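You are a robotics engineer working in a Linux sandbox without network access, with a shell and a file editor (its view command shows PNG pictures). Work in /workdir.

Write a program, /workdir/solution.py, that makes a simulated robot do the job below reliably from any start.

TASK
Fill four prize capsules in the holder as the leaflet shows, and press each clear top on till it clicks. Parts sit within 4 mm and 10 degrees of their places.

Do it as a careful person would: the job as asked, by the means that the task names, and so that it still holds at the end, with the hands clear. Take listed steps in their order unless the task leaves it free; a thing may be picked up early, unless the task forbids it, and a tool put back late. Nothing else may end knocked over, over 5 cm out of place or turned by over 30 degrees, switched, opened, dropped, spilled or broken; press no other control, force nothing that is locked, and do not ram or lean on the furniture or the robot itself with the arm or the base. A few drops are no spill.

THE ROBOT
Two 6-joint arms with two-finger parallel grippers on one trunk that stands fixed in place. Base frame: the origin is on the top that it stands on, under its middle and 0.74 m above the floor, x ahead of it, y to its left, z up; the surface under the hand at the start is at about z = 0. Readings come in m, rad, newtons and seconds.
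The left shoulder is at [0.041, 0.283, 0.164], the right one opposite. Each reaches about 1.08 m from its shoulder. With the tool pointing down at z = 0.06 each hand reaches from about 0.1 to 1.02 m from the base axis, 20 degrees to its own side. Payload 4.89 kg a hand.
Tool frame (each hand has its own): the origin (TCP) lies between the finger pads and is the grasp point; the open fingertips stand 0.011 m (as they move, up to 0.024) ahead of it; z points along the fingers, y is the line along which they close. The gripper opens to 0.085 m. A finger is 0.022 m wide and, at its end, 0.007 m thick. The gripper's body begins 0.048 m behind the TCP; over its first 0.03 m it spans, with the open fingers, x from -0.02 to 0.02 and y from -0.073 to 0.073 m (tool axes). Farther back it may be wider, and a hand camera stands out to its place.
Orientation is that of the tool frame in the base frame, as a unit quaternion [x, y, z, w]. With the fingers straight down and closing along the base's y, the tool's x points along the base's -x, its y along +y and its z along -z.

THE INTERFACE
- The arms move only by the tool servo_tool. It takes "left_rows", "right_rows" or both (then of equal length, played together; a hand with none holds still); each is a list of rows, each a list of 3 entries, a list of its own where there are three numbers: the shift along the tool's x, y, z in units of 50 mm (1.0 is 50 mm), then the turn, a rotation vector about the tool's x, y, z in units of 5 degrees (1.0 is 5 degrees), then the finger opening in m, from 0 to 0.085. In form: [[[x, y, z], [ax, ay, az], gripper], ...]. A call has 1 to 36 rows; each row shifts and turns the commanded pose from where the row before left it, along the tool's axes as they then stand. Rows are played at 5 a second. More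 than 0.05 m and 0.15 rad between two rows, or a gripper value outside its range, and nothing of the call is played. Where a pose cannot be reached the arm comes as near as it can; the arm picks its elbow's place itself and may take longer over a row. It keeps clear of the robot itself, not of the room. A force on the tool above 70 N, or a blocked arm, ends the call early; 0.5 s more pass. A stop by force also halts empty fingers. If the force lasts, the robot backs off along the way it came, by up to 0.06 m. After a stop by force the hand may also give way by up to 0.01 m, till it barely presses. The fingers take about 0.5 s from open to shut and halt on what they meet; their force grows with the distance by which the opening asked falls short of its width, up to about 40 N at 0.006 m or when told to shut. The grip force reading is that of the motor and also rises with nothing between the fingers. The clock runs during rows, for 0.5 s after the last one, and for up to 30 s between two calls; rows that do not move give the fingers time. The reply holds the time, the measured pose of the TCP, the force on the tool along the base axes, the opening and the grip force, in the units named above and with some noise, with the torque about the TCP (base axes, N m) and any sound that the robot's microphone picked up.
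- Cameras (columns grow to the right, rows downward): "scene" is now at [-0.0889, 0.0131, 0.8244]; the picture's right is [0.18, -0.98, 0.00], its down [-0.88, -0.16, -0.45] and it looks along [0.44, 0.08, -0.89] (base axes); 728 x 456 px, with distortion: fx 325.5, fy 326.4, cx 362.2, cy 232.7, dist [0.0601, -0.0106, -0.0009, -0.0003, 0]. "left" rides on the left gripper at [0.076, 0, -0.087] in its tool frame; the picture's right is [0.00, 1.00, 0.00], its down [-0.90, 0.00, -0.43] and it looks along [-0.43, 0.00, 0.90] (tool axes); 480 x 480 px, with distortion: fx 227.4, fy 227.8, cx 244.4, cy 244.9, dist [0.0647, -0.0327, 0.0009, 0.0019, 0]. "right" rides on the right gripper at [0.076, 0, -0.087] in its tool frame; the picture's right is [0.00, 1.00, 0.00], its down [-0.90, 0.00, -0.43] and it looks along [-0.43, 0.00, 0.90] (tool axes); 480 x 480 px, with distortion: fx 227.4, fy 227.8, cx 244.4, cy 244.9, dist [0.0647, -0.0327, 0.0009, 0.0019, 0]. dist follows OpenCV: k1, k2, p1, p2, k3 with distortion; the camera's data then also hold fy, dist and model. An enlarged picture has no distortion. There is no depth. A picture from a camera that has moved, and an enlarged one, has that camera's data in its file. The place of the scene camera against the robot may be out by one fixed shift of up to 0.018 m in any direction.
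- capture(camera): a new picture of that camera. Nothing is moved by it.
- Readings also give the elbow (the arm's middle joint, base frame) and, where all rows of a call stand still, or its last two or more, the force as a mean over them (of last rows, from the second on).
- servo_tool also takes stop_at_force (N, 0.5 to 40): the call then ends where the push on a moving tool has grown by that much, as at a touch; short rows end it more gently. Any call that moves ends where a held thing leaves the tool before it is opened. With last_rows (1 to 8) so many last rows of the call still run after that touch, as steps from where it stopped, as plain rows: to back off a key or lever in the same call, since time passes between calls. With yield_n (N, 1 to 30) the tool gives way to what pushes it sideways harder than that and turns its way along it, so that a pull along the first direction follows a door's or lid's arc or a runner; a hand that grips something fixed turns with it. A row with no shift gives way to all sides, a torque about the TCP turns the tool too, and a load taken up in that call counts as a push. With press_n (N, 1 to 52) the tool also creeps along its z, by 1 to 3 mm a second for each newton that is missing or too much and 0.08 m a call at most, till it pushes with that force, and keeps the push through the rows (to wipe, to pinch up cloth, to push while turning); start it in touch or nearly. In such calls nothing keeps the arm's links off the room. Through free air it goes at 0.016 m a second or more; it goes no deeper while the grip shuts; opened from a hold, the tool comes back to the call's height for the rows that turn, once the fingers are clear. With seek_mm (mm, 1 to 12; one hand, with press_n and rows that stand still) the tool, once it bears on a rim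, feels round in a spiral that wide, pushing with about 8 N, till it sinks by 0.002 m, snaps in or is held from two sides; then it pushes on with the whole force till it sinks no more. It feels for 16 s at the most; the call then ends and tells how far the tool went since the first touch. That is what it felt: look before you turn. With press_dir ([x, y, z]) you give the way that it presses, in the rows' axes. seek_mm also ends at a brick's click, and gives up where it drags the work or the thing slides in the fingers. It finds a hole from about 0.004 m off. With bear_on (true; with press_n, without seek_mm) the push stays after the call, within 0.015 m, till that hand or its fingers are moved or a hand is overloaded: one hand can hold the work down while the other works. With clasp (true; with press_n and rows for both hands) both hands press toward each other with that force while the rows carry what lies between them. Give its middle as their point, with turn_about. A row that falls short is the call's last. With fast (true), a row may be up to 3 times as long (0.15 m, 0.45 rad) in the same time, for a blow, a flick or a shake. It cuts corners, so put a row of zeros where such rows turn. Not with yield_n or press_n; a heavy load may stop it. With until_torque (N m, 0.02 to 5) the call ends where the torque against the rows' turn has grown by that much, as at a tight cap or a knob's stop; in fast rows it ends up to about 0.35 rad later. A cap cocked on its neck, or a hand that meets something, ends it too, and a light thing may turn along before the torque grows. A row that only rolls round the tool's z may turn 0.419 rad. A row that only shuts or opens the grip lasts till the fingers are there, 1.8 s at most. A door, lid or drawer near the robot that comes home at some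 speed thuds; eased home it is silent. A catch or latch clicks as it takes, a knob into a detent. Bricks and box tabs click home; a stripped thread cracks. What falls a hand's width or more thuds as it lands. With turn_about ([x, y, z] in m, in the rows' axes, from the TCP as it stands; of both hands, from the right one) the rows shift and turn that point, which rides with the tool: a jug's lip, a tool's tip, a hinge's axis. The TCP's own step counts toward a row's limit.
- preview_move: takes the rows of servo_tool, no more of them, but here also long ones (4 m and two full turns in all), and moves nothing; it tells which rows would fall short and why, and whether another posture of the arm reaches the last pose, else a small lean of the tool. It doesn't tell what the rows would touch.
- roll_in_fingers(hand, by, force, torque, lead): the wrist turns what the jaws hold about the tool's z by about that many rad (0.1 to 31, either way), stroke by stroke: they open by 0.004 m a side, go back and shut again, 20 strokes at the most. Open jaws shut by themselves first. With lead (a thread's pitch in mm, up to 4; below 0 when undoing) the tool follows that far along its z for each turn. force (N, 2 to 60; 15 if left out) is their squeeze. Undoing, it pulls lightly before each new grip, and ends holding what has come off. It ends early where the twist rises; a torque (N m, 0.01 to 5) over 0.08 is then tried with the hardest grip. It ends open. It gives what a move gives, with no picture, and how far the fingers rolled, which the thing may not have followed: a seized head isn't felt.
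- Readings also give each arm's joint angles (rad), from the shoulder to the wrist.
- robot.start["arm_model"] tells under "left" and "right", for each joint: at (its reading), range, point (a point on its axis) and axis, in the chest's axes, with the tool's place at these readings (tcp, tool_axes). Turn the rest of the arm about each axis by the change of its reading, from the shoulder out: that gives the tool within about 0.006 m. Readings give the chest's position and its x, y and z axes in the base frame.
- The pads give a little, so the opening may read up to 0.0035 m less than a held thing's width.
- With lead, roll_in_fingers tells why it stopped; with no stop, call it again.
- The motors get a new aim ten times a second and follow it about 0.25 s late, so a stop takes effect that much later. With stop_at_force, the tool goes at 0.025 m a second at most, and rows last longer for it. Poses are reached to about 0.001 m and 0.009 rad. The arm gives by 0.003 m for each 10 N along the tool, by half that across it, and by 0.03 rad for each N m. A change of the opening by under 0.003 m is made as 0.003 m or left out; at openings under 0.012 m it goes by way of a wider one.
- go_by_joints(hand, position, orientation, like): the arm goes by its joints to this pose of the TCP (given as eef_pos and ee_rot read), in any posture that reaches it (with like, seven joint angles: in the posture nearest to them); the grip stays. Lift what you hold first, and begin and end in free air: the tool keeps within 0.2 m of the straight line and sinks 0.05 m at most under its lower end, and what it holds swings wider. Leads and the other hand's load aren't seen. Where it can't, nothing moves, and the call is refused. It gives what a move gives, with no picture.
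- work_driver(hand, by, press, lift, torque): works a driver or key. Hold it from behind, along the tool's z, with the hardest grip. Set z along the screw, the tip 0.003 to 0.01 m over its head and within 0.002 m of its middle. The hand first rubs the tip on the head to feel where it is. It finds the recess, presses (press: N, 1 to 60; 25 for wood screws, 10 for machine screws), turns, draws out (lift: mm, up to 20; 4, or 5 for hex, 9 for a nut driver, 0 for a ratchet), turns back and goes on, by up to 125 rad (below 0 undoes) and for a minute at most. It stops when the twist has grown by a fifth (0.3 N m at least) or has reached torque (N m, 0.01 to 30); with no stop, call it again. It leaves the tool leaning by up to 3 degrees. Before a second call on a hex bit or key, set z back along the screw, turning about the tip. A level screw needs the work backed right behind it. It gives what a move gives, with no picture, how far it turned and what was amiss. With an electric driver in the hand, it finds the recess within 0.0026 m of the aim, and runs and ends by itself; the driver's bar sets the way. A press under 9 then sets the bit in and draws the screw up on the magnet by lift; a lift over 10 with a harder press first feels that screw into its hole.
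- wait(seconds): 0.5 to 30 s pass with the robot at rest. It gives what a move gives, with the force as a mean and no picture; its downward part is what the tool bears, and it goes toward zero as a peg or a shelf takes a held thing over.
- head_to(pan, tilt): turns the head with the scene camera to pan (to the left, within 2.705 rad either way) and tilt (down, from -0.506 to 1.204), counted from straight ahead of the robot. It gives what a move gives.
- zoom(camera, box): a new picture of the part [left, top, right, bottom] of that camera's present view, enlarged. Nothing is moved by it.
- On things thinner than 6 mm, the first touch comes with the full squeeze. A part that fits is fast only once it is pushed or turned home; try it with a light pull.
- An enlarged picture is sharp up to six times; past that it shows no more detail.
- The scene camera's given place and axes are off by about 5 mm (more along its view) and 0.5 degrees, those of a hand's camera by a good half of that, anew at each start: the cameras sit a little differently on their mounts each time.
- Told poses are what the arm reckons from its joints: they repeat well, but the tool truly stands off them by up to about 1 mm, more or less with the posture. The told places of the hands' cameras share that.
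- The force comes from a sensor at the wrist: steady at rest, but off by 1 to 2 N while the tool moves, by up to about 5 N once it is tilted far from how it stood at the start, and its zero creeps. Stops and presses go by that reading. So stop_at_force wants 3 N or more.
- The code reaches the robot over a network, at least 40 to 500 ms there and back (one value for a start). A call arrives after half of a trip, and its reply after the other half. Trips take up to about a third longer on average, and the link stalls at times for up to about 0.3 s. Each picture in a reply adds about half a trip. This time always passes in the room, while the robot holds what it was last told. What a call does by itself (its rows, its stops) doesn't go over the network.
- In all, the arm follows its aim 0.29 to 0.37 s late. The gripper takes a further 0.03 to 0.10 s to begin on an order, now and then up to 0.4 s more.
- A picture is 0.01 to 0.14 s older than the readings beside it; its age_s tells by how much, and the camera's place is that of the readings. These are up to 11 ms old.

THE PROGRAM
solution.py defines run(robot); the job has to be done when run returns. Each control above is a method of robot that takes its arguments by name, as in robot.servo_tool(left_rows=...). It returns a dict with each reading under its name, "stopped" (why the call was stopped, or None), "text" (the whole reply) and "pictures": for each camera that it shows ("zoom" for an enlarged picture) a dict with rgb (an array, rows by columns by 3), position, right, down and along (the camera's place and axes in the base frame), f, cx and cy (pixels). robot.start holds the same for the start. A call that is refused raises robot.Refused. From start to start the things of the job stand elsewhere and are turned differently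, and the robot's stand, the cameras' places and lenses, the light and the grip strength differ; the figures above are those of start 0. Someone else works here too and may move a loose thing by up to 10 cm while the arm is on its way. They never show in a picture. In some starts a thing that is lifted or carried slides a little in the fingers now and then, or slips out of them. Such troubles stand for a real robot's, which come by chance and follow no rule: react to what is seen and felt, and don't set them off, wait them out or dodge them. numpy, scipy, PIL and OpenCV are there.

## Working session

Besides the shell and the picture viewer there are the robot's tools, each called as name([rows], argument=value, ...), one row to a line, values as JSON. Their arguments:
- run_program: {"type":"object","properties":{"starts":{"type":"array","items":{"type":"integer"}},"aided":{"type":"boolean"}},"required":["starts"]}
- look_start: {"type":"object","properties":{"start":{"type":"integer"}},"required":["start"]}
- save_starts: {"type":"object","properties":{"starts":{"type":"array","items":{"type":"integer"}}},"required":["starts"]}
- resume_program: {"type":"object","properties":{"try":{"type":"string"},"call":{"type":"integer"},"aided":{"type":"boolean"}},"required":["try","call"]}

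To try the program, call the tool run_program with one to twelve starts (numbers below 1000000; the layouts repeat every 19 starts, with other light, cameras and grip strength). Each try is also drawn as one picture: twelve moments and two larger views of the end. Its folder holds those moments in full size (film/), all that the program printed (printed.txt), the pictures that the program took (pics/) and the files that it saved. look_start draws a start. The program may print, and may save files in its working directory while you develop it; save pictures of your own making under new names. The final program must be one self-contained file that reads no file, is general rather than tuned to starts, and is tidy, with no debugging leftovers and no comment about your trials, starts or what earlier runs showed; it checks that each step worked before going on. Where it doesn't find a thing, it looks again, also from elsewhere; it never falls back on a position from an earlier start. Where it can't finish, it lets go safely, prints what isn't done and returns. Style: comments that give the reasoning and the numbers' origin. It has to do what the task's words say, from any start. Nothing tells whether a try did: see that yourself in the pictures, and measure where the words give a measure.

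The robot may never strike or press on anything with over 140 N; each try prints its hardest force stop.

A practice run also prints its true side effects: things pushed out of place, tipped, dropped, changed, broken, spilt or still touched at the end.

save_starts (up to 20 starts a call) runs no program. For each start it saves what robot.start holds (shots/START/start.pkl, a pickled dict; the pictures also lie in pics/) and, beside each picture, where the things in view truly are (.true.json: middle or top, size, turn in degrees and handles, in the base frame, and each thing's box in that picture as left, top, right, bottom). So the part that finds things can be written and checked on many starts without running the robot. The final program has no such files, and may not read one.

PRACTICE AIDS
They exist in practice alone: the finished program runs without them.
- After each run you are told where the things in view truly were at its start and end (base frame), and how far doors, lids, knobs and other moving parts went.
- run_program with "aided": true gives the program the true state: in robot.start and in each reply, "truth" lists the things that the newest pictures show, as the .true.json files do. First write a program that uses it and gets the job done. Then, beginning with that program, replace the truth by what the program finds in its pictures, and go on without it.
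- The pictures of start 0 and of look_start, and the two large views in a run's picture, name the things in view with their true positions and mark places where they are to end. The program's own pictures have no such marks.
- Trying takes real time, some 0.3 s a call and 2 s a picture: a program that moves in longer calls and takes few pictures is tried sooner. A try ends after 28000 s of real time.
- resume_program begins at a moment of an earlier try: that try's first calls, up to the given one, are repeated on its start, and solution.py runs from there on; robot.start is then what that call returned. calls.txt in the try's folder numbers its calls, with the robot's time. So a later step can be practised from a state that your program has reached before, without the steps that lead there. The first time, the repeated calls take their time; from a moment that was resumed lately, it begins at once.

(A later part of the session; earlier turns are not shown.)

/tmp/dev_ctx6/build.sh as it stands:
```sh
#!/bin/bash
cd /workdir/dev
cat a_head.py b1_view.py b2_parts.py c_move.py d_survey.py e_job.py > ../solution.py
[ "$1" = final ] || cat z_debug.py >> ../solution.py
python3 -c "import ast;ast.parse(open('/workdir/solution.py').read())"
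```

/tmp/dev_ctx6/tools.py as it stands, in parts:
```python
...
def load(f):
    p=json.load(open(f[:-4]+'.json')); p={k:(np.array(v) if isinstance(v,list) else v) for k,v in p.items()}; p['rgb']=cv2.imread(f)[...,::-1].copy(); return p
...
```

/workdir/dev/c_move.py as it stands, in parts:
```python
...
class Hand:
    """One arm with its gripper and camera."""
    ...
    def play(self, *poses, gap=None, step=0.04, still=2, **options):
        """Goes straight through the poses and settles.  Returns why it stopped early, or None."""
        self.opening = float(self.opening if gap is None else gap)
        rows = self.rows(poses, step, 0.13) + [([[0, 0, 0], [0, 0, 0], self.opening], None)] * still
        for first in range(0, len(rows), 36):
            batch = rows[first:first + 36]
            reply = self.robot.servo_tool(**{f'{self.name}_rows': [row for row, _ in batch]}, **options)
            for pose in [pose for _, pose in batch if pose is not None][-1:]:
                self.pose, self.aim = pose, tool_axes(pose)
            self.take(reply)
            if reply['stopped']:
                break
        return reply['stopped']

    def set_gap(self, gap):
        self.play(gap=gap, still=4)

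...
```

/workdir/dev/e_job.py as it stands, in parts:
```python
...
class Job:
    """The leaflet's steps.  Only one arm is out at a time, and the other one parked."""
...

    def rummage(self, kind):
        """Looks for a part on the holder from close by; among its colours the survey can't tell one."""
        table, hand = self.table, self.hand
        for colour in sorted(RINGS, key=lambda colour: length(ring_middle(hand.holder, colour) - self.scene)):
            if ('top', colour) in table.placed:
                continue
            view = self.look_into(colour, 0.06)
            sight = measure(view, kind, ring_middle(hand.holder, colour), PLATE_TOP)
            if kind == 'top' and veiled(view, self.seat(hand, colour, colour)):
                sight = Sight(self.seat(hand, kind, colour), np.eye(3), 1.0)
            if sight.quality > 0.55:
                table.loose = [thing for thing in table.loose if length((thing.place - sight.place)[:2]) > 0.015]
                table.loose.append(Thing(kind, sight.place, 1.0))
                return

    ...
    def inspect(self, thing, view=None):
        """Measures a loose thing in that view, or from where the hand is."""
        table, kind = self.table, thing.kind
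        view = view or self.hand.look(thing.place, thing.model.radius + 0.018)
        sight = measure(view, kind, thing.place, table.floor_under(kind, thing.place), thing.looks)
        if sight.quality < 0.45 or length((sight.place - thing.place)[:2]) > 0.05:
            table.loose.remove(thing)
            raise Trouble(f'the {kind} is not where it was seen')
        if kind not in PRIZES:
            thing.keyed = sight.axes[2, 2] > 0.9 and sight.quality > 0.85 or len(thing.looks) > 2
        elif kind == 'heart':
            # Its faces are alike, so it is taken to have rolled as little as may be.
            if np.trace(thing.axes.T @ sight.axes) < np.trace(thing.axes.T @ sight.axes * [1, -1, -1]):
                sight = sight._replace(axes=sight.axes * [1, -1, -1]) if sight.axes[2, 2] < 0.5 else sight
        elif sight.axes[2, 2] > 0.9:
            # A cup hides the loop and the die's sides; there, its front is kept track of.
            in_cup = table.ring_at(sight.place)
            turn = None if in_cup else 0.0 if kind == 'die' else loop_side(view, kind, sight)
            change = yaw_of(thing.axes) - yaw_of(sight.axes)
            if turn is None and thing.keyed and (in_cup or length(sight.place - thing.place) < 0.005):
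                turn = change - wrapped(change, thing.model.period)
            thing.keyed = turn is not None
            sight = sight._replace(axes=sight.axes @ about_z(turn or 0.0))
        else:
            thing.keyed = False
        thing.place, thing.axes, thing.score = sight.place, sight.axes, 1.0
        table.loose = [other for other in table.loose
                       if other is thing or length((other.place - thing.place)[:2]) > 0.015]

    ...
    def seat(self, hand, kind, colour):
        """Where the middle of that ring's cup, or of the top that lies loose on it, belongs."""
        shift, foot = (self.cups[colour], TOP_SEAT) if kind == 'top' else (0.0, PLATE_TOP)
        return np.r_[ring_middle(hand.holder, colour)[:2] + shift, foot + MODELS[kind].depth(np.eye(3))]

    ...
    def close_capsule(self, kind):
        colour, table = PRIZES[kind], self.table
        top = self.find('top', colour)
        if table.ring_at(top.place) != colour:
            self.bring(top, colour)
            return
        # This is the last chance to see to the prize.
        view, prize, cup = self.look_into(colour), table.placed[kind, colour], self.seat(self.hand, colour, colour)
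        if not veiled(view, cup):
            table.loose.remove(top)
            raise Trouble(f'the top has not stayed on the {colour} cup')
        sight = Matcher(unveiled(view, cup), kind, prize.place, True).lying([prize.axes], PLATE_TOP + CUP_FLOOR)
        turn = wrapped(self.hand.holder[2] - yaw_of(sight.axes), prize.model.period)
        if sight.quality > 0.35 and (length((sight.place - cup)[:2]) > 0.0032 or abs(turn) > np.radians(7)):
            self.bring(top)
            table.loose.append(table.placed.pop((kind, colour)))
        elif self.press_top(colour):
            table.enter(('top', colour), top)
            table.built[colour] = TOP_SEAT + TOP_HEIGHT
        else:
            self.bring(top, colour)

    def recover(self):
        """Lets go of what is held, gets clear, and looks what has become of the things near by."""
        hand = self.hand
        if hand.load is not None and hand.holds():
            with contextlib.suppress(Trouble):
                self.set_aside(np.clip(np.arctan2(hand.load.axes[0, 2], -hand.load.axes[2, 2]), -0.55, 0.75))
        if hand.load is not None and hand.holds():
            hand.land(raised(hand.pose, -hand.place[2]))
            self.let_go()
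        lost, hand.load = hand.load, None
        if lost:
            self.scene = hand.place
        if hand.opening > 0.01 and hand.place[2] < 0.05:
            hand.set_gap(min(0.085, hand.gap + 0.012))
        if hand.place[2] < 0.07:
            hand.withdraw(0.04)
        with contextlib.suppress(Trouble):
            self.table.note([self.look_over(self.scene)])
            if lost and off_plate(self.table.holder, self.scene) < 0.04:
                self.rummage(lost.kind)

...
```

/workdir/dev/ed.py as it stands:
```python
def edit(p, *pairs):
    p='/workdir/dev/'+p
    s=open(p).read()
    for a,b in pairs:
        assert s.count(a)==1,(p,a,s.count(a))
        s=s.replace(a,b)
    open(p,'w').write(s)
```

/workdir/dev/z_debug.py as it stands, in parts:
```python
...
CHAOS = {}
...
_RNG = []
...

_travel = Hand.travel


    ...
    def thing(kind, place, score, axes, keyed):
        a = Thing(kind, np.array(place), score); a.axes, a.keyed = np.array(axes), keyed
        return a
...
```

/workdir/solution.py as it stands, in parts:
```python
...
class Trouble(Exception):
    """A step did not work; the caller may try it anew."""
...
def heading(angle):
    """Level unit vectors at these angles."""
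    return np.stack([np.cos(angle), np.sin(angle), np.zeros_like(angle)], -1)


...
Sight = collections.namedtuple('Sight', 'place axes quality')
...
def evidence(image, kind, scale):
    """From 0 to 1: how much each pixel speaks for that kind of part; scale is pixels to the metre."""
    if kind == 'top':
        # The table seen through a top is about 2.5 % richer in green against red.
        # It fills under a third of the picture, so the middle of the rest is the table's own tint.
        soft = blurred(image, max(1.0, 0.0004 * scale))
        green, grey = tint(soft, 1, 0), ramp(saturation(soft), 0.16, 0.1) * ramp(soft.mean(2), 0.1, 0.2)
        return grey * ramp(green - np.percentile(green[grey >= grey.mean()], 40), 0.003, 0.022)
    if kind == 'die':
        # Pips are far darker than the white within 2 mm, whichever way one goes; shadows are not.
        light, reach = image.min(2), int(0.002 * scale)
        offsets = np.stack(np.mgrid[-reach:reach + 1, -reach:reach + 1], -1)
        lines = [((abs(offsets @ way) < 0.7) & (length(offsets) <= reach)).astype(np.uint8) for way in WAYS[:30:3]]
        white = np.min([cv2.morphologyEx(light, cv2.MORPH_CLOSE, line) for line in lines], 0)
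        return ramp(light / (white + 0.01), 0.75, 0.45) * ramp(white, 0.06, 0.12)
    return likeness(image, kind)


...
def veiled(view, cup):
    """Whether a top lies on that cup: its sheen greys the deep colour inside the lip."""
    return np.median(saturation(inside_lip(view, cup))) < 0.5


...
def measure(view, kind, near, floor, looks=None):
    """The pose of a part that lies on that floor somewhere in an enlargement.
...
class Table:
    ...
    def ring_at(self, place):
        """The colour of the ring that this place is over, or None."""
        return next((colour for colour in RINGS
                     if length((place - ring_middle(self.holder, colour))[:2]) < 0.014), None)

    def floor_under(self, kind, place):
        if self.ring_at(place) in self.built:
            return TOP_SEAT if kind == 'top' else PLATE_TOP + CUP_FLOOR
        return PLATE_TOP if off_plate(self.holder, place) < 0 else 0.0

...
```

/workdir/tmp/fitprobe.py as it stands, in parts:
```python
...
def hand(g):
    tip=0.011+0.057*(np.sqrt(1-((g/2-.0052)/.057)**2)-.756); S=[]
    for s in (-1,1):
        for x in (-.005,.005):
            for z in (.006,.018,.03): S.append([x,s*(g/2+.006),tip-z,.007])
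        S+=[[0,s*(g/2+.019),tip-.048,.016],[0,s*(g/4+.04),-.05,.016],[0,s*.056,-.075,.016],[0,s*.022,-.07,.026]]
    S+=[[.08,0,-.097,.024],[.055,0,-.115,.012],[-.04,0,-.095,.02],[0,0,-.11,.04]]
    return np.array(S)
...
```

resume_program(try="050_start116", call=355, aided=true)

```text
start 116: the program ran to its end; ended at 1742 s after 659 calls; force stops 0; side effects: wj dome is still touched; wj dome is still touched; picture: runs/052_start116/film.png
truly, at the start (base frame, m): capsule cup middle [0.216, 0.116, 0.014], turned -112.0 degrees; dice prize middle [0.053, -0.076, 0.009], turned -115.0 degrees; capsule cup middle [0.133, 0.248, 0.014], turned 101.0 degrees; heart prize middle [0.206, -0.266, 0.008], turned -17.0 degrees; capsule cup middle [0.304, 0.184, 0.014], turned 59.0 degrees; flower prize middle [0.149, 0.132, 0.008], turned 51.0 degrees; capsule cup middle [0.337, 0.331, 0.014], turned -172.0 degrees; star prize middle [0.254, -0.1, 0.008], turned 29.0 degrees; capsule top middle [0.384, -0.311, 0.014], turned 148.0 degrees; capsule top middle [0.052, -0.132, 0.014], turned -99.0 degrees; capsule top middle [0.311, -0.2, 0.014], turned 53.0 degrees; capsule top middle [0.059, -0.226, 0.014], turned -125.0 degrees; leaflet middle [0.485, 0.017, 0.133], turned -88.0 degrees; twine reel middle [0.52, 0.48, 0.03], turned -180.0 degrees; twine reel middle [0.52, -0.48, 0.03], turned -100.0 degrees
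truly, at the end (base frame, m): capsule cup middle [0.143, 0.027, 0.037], turned -135.0 degrees; dice prize middle [0.141, 0.023, 0.033], turned -96.0 degrees; capsule cup middle [0.148, -0.042, 0.022], turned 29.0 degrees; heart prize middle [0.148, -0.043, 0.02], turned -88.0 degrees; capsule cup middle [0.232, 0.041, 0.022], turned 58.0 degrees; flower prize middle [0.233, 0.042, 0.02], turned -91.0 degrees; capsule cup middle [0.232, -0.043, 0.022], turned 177.0 degrees; star prize middle [0.234, -0.046, 0.02], turned -90.0 degrees; capsule top middle [0.133, 0.012, 0.049], turned -46.0 degrees; capsule top middle [0.157, 0.05, 0.071], turned -95.0 degrees; capsule top middle [0.059, -0.226, 0.014], turned -125.0 degrees; case cover middle [0.292, 0.688, 0.058], turned -90.0 degrees; leaflet middle [0.485, 0.017, 0.133], turned -88.0 degrees; twine reel middle [0.51, 0.59, 0.03], turned -140.0 degrees; twine reel middle [0.52, 0.48, 0.03], turned -180.0 degrees
```

```bash
cd /workdir; grep -vE "^\[" runs/052_start116/log.txt | cut -c1-150 | head -40
```

```text
JOLT star 1.0 on [ 0.3 -0.1 -0.8] off [-1.  -1.4  1.5] both 1.7 at [-0.9 -1.5 -0.2]
JOLT star 2.5 on [4.  0.9 3.4] off [ 0.1  0.1 -0.7] both 4.2 at [ 3.2 -0.5  2.5]
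JOLT star 4.0 on [0.4 0.  0.6] off [-1.   0.1 -0.4] both 0.5 at [ 2.7 -0.4  2.7]
JOLT star -1.0 on [0.2 3.2 4. ] off [-3.2 -0.1  0.1] both 4.4 at [-0.4  2.8  6.8]
JOLT star 1.0 on [ 0.9  0.  -0. ] off [-0.3 -0.4 -0.8] both 0.7 at [0.3 2.4 6. ]
JOLT star 2.5 on [-0.   0.4  0.8] off [ 0.1 -0.1 -0.1] both 0.3 at [0.3 2.8 6.7]
JOLT star 4.0 on [ 0.8 -0.2 -0.1] off [ 0.2 -0.7 -0.6] both 1.3 at [1.3 1.9 5.9]
JOLT star -1.0 on [ 0.3  0.7 -0.1] off [-0.1 -0.3 -0.5] both 0.4 at [1.5 2.3 5.3]
JOLT star 1.0 on [ 0.1 -0.6  0.8] off [-0.3  0.  -0.9] both 0.6 at [1.3 1.7 5.3]
JOLT star 2.5 on [  0.4  -1.1 -13.3] off [-0.1 -0.1 -1.8] both 1.2 at [ 1.6  0.6 -9.8]
JOLT star 4.0 on [-1.1 -4.5  8.7] off [-0.2  0.1  0.8] both 4.5 at [ 0.2 -3.8 -0.3]
JOLT star -1.0 on [ 0.   0.1 -0.4] off [-0.4 -0.1  0. ] both 0.4 at [-0.1 -3.8 -0.7]
T the top is not where it was seen
Stopped: 0.0912 is not a number from 0 to 0.085.  Not done: a top clicked on the yellow cup; a top clicked on the green cup; a top clicked on the pink
```

```bash
cd /workdir; tail -22 runs/052_start116/log.txt | cut -c1-170; grep -E "put short|held top|JOLT" runs/052_start116/log.txt | awk '/put short/ && /0\.05[0-9],/ {print prev; print} /held top/ {prev=$0} /JOLT/ {print}' | sed -E 's/^\[[0-9 s]*\] *//; s/moved \[[^]]*\] //; s/\| exp.*//; s/\] \[.*/]/' | paste - - - | cut -c1-170
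```

```text
JOLT star -1.0 on [ 0.   0.1 -0.4] off [-0.4 -0.1  0. ] both 0.4 at [-0.1 -3.8 -0.7]
[966 1660s]  lie top r [0.052, -0.133, 0.014] q 0.82 err [0.1, -0.6, 0.0] tilt 0/0
[969 1666s]  lie top r [0.052, -0.133, 0.014] q 0.85 err [-0.4, -0.8, 0.0] tilt 0/0
[972 1669s]  lie top r [0.052, -0.133, 0.014] q 0.82 err [-0.3, -0.6, 0.0] tilt 0/0
[972 1669s] pick top right [0.052, -0.133, 0.023, 1.571, 0.0]
[978 1681s]  held top q 0.95 moved [0.7, 0.8, -0.6] err [-0.1, -1.2, 0.7] tilt 1/0 | exp err [0.7, -0.5, 0.1] tilt 0/0 gap 0.0499 17.6
[981 1687s]  held top q 0.87 moved [-0.6, 0.3, -0.0] err [0.8, -1.0, 0.4] tilt 1/0 | exp err [1.5, -1.2, 0.4] tilt 1/0 gap 0.0499 20.5
[984 1693s]  put short 0.8 [-0.4, 0.6, 0.4] [0.148, 0.042, 0.054, 2.443, 0.0]
[989 1702s]  under die q 0.74 off 0.9 turn 14 err [0.5, -0.4, -0.0] yaw 90 tilt 0/0
[992 1706s]  lie top r [0.132, 0.099, 0.044] q 0.44 err [-15.2, 57.0, -0.0] tilt 0/0
T the top is not where it was seen
[992 1706s] RECOVER [0.147, 0.042, 0.104, -0.175, 0.0] 
[995 1709s] note 1 top(0.38,-0.31)1.1 top(0.06,-0.23)1.0 top(0.26,-0.16)1.0
[998 1714s]  lie top r [0.259, -0.159, 0.013] q 0.86 err [0.4, -0.6, -0.0] tilt 0/0
[998 1714s] pick top right [0.259, -0.159, 0.023, -0.175, 0.0]
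[1004 1726s]  held top q 0.97 moved [0.6, -0.3, -0.4] err [-0.3, -0.9, 0.6] tilt 0/0 | exp err [0.4, -0.7, 0.2] tilt 0/0 gap 0.0504 17.1
[1006 1734s]   TEXT heard: snap
[1008 1735s]  held top q 0.35 moved [2.7, 0.3, 1.3] err [-10.9, -9.6, -19.4] tilt 1/34 | exp err [-8.9, -11.6, -18.2] tilt 1/34 gap 0.0797 22.9
[1011 1740s]  put short 6.7 [-0.3, 0.0, 6.7] [0.149, 0.039, 0.056, -0.698, 0.0]
Stopped: 0.0912 is not a number from 0 to 0.085.  Not done: a top clicked on the yellow cup; a top clicked on the green cup; a top clicked on the pink cup; a top clicked 
[1011 1740s] end
[0 0s] VERDICT h 1.0 2, blue:top?, pink:dice?, s 4.1 0, green:top?, f 0.1 -1, yellow:top?, BAD pink cup 21.8 yaw 0 tilt 57, BAD pink top 29.6 yaw 0 tilt 32, BAD green sta
held top q 0.97 err [-0.9, -1.2, 0.9] tilt 0/0 	put short 0.5 [0.5, 0.0, 0.2]	JOLT star 1.0 on [ 0.3 -0.1 -0.8] off [-1.  -1.4  1.5] both 1.7 at [-0.9 -1.5 -0.2]
held top q 0.97 err [-0.2, -0.7, 0.7] tilt 0/0 	put short 0.5 [-0.1, 0.4, -0.1]	JOLT star 2.5 on [4.  0.9 3.4] off [ 0.1  0.1 -0.7] both 4.2 at [ 3.2 -0.5  2.5]
held top q 0.95 err [-0.4, -0.8, 1.0] tilt 1/0 	put short 1.2 [-0.4, -0.7, 0.9]	JOLT star 4.0 on [0.4 0.  0.6] off [-1.   0.1 -0.4] both 0.5 at [ 2.7 -0.4  2.7]
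held top q 0.95 err [-0.5, -1.0, 0.5] tilt 0/0 	put short 2.5 [-0.3, 0.3, 2.5]	JOLT star -1.0 on [0.2 3.2 4. ] off [-3.2 -0.1  0.1] both 4.4 at [-0.4  2.8  6.8]
held top q 0.97 err [-0.5, -0.3, 0.6] tilt 1/0 	put short 0.5 [0.2, -0.5, 0.0]	JOLT star 1.0 on [ 0.9  0.  -0. ] off [-0.3 -0.4 -0.8] both 0.7 at [0.3 2.4 6. ]
held top q 0.93 err [-0.5, -0.6, 0.5] tilt 0/0 	put short 0.7 [0.2, -0.0, 0.7]	JOLT star 2.5 on [-0.   0.4  0.8] off [ 0.1 -0.1 -0.1] both 0.3 at [0.3 2.8 6.7]
held top q 0.95 err [-0.8, -0.6, 0.7] tilt 1/0 	put short 0.7 [0.1, 0.7, -0.1]	JOLT star 4.0 on [ 0.8 -0.2 -0.1] off [ 0.2 -0.7 -0.6] both 1.3 at [1.3 1.9 5.9]
held top q 0.95 err [-0.4, -0.9, 0.8] tilt 0/0 	put short 1.8 [0.0, 0.3, 1.8]	JOLT star -1.0 on [ 0.3  0.7 -0.1] off [-0.1 -0.3 -0.5] both 0.4 at [1.5 2.3 5.3]
held top q 0.97 err [-0.7, -0.8, 0.6] tilt 0/0 	put short 0.6 [0.1, 0.4, 0.4]	JOLT star 1.0 on [ 0.1 -0.6  0.8] off [-0.3  0.  -0.9] both 0.6 at [1.3 1.7 5.3]
held top q 0.97 err [-0.6, -0.5, 0.6] tilt 0/0 	put short 0.4 [0.2, -0.3, 0.3]	JOLT star 2.5 on [  0.4  -1.1 -13.3] off [-0.1 -0.1 -1.8] both 1.2 at [ 1.6  0.6 -9.8]
held top q 0.93 err [-0.7, -0.4, 0.3] tilt 0/0 	put short 1.4 [-0.3, -0.4, 1.3]	JOLT star 4.0 on [-1.1 -4.5  8.7] off [-0.2  0.1  0.8] both 4.5 at [ 0.2 -3.8 -0.3]
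held top q 0.93 err [-0.9, -0.6, 0.3] tilt 1/0 	put short 2.3 [0.4, 0.1, 2.3]	JOLT star -1.0 on [ 0.   0.1 -0.4] off [-0.4 -0.1  0. ] both 0.4 at [-0.1 -3.8 -0.7]
held top q 0.87 err [0.8, -1.0, 0.4] tilt 1/0 	put short 0.8 [-0.4, 0.6, 0.4]	held top q 0.35 err [-10.9, -9.6, -19.4] tilt 1/34 
put short 6.7 [-0.3, 0.0, 6.7]		
```

```bash
cd /workdir/dev; cat > /tmp/e1.py <<'EOF'
from ed import edit
edit('c_move.py',("self.opening = float(self.opening if gap is None else gap)","self.opening = float(self.opening if gap is None else np.clip(gap, 0.0, 0.085))"))
edit('e_job.py',
("hand.set_gap(min(0.085, hand.gap + 0.012))","hand.set_gap(hand.gap + 0.012)"),
('''    def rummage(self, kind):''','''    def top_on(self, view, colour):
        """The sight of a top on that cup.  It shows only by its sheen, but there is just one way for it to lie."""
        there = veiled(view, self.seat(self.hand, colour, colour))
        return Sight(self.seat(self.hand, 'top', colour), np.eye(3), float(there))

    def rummage(self, kind):'''),
("""            if kind == 'top' and veiled(view, self.seat(hand, colour, colour)):
                sight = Sight(self.seat(hand, kind, colour), np.eye(3), 1.0)
""","""            if kind == 'top':
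                sight = max(self.top_on(view, colour), sight, key=lambda sight: sight.quality)
"""),
("""        sight = measure(view, kind, thing.place, table.floor_under(kind, thing.place), thing.looks)
""","""        if kind == 'top' and table.ring_at(thing.place):
            sight = self.top_on(view, table.ring_at(thing.place))
        else:
            sight = measure(view, kind, thing.place, table.floor_under(kind, thing.place), thing.looks)
"""),
("""        # This is the last chance to see to the prize.
""","""        # A top that lands off the middle rocks the cup, and this is the last chance to see to the prize.
"""),
("""        if not veiled(view, cup):
            table.loose.remove(top)
            raise Trouble(f'the top has not stayed on the {colour} cup')
""","""        self.inspect(top, view)
"""),
("> 0.0032 or abs(turn) > np.radians(7))","> 0.0027 or abs(turn) > np.radians(6.5))"))
edit('z_debug.py',("""_travel = Hand.travel
""","""_put = Job.put


def _put_off(self, pose):
    if self.hand.load.kind == 'top' and pose[2] > 0.045 and _RNG[0].random() < CHAOS.get('off', 0):
        pose = pose + np.r_[0.0018 * heading(_RNG[0].uniform(0, 6.3)), 0, 0]
    return _put(self, pose)


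Job.put = _put_off
_travel = Hand.travel
"""))
EOF
PYTHONPATH=. python3 /tmp/e1.py; ./build.sh; echo "CHAOS.update(off=0.6, cap=1000)" >> ../solution.py; python3 resume.py 050_start116 355
```

```text
(no output)
```

resume_program(try="050_start116", call=355, aided=true)

```text
start 116: the program ran to its end; ended at 869 s after 138 calls; force stops 0; side effects: none; picture: runs/053_start116/film.png
truly, at the start (base frame, m): capsule cup middle [0.216, 0.116, 0.014], turned -112.0 degrees; dice prize middle [0.053, -0.076, 0.009], turned -115.0 degrees; capsule cup middle [0.133, 0.248, 0.014], turned 101.0 degrees; heart prize middle [0.206, -0.266, 0.008], turned -17.0 degrees; capsule cup middle [0.304, 0.184, 0.014], turned 59.0 degrees; flower prize middle [0.149, 0.132, 0.008], turned 51.0 degrees; capsule cup middle [0.337, 0.331, 0.014], turned -172.0 degrees; star prize middle [0.254, -0.1, 0.008], turned 29.0 degrees; capsule top middle [0.384, -0.311, 0.014], turned 148.0 degrees; capsule top middle [0.052, -0.132, 0.014], turned -99.0 degrees; capsule top middle [0.311, -0.2, 0.014], turned 53.0 degrees; capsule top middle [0.059, -0.226, 0.014], turned -125.0 degrees; leaflet middle [0.485, 0.017, 0.133], turned -88.0 degrees; twine reel middle [0.52, 0.48, 0.03], turned -180.0 degrees; twine reel middle [0.52, -0.48, 0.03], turned -100.0 degrees
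truly, at the end (base frame, m): capsule cup middle [0.149, 0.042, 0.022], turned -119.0 degrees; dice prize middle [0.151, 0.041, 0.021], turned -12.0 degrees; capsule cup middle [0.148, -0.041, 0.022], turned 29.0 degrees; heart prize middle [0.148, -0.041, 0.02], turned -88.0 degrees; capsule cup middle [0.232, 0.041, 0.022], turned 59.0 degrees; flower prize middle [0.232, 0.042, 0.02], turned -90.0 degrees; capsule cup middle [0.232, -0.042, 0.022], turned -174.0 degrees; star prize middle [0.232, -0.045, 0.02], turned -91.0 degrees; capsule top middle [0.148, -0.041, 0.044], turned 168.0 degrees; capsule top middle [0.232, 0.041, 0.044], turned -129.0 degrees; capsule top middle [0.232, -0.042, 0.044], turned 53.0 degrees; capsule top middle [0.149, 0.042, 0.044], turned -86.0 degrees; case cover middle [0.292, 0.688, 0.058], turned -90.0 degrees; twine reel middle [0.51, 0.59, 0.03], turned -140.0 degrees; twine reel middle [0.52, -0.48, 0.03], turned -100.0 degrees
```

```bash
cd /workdir; grep -E "^[A-Z]|under|VERD|nudge|aside|snap" runs/053_start116/log.txt | cut -c1-110 | head -40
```

```text
[378 659s]  under flower q 0.50 off 0.7 turn -0 err [-0.2, -1.2, -0.0] yaw 0 tilt 0/0
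[384 670s]   TEXT heard: snap
[405 705s]  under star q 0.78 off 2.4 turn 1 err [-0.0, -0.1, -0.0] yaw 0 tilt 0/0
[411 716s]   TEXT heard: snap
[427 747s]  aside 0.3
[456 798s]  under die q 0.30 off 3.1 turn -21 err [0.3, -1.3, -0.0] yaw -54 tilt 0/90
[462 810s]   TEXT heard: snap
[483 846s]  under heart q 0.76 off 0.5 turn -3 err [0.9, -1.0, -0.0] yaw 1 tilt 0/0
[488 854s]   TEXT heard: snap
All four capsules are filled and closed.
[0 0s] VERDICT h 1.0 2, d 3.3 78, s 3.2 -1, f 1.1 0, BAD pink dice 3.3 yaw 78 tilt 90
```

```bash
cd /workdir; ls; ls dev; wc -l dev/*.py; cat dev/build.sh
```

```text
dev
pics
runs
shots
solution.py
start0
tmp
a_head.py
b1_view.py
b2_parts.py
base0.py
build.sh
c_move.py
d_survey.py
e_job.py
ed.py
mock.py
off.py
rec.py
resume.py
tools.py
x_base.py
x_drop.py
x_drop2.py
x_exp1.py
x_exp2.py
x_heart.py
x_jolt.py
x_tumble.py
z_debug.py
    63 dev/a_head.py
   163 dev/b1_view.py
   317 dev/b2_parts.py
    63 dev/base0.py
   323 dev/c_move.py
   234 dev/d_survey.py
   676 dev/e_job.py
     7 dev/ed.py
    74 dev/mock.py
    15 dev/off.py
    24 dev/rec.py
     7 dev/resume.py
     9 dev/tools.py
    87 dev/x_base.py
    61 dev/x_drop.py
    97 dev/x_drop2.py
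   134 dev/x_exp1.py
    43 dev/x_exp2.py
    48 dev/x_heart.py
    50 dev/x_jolt.py
     6 dev/x_tumble.py
   273 dev/z_debug.py
  2774 total
#!/bin/bash
cd /workdir/dev
cat a_head.py b1_view.py b2_parts.py c_move.py d_survey.py e_job.py > ../solution.py
[ "$1" = final ] || cat z_debug.py >> ../solution.py
python3 -c "import ast;ast.parse(open('/workdir/solution.py').read())"
```

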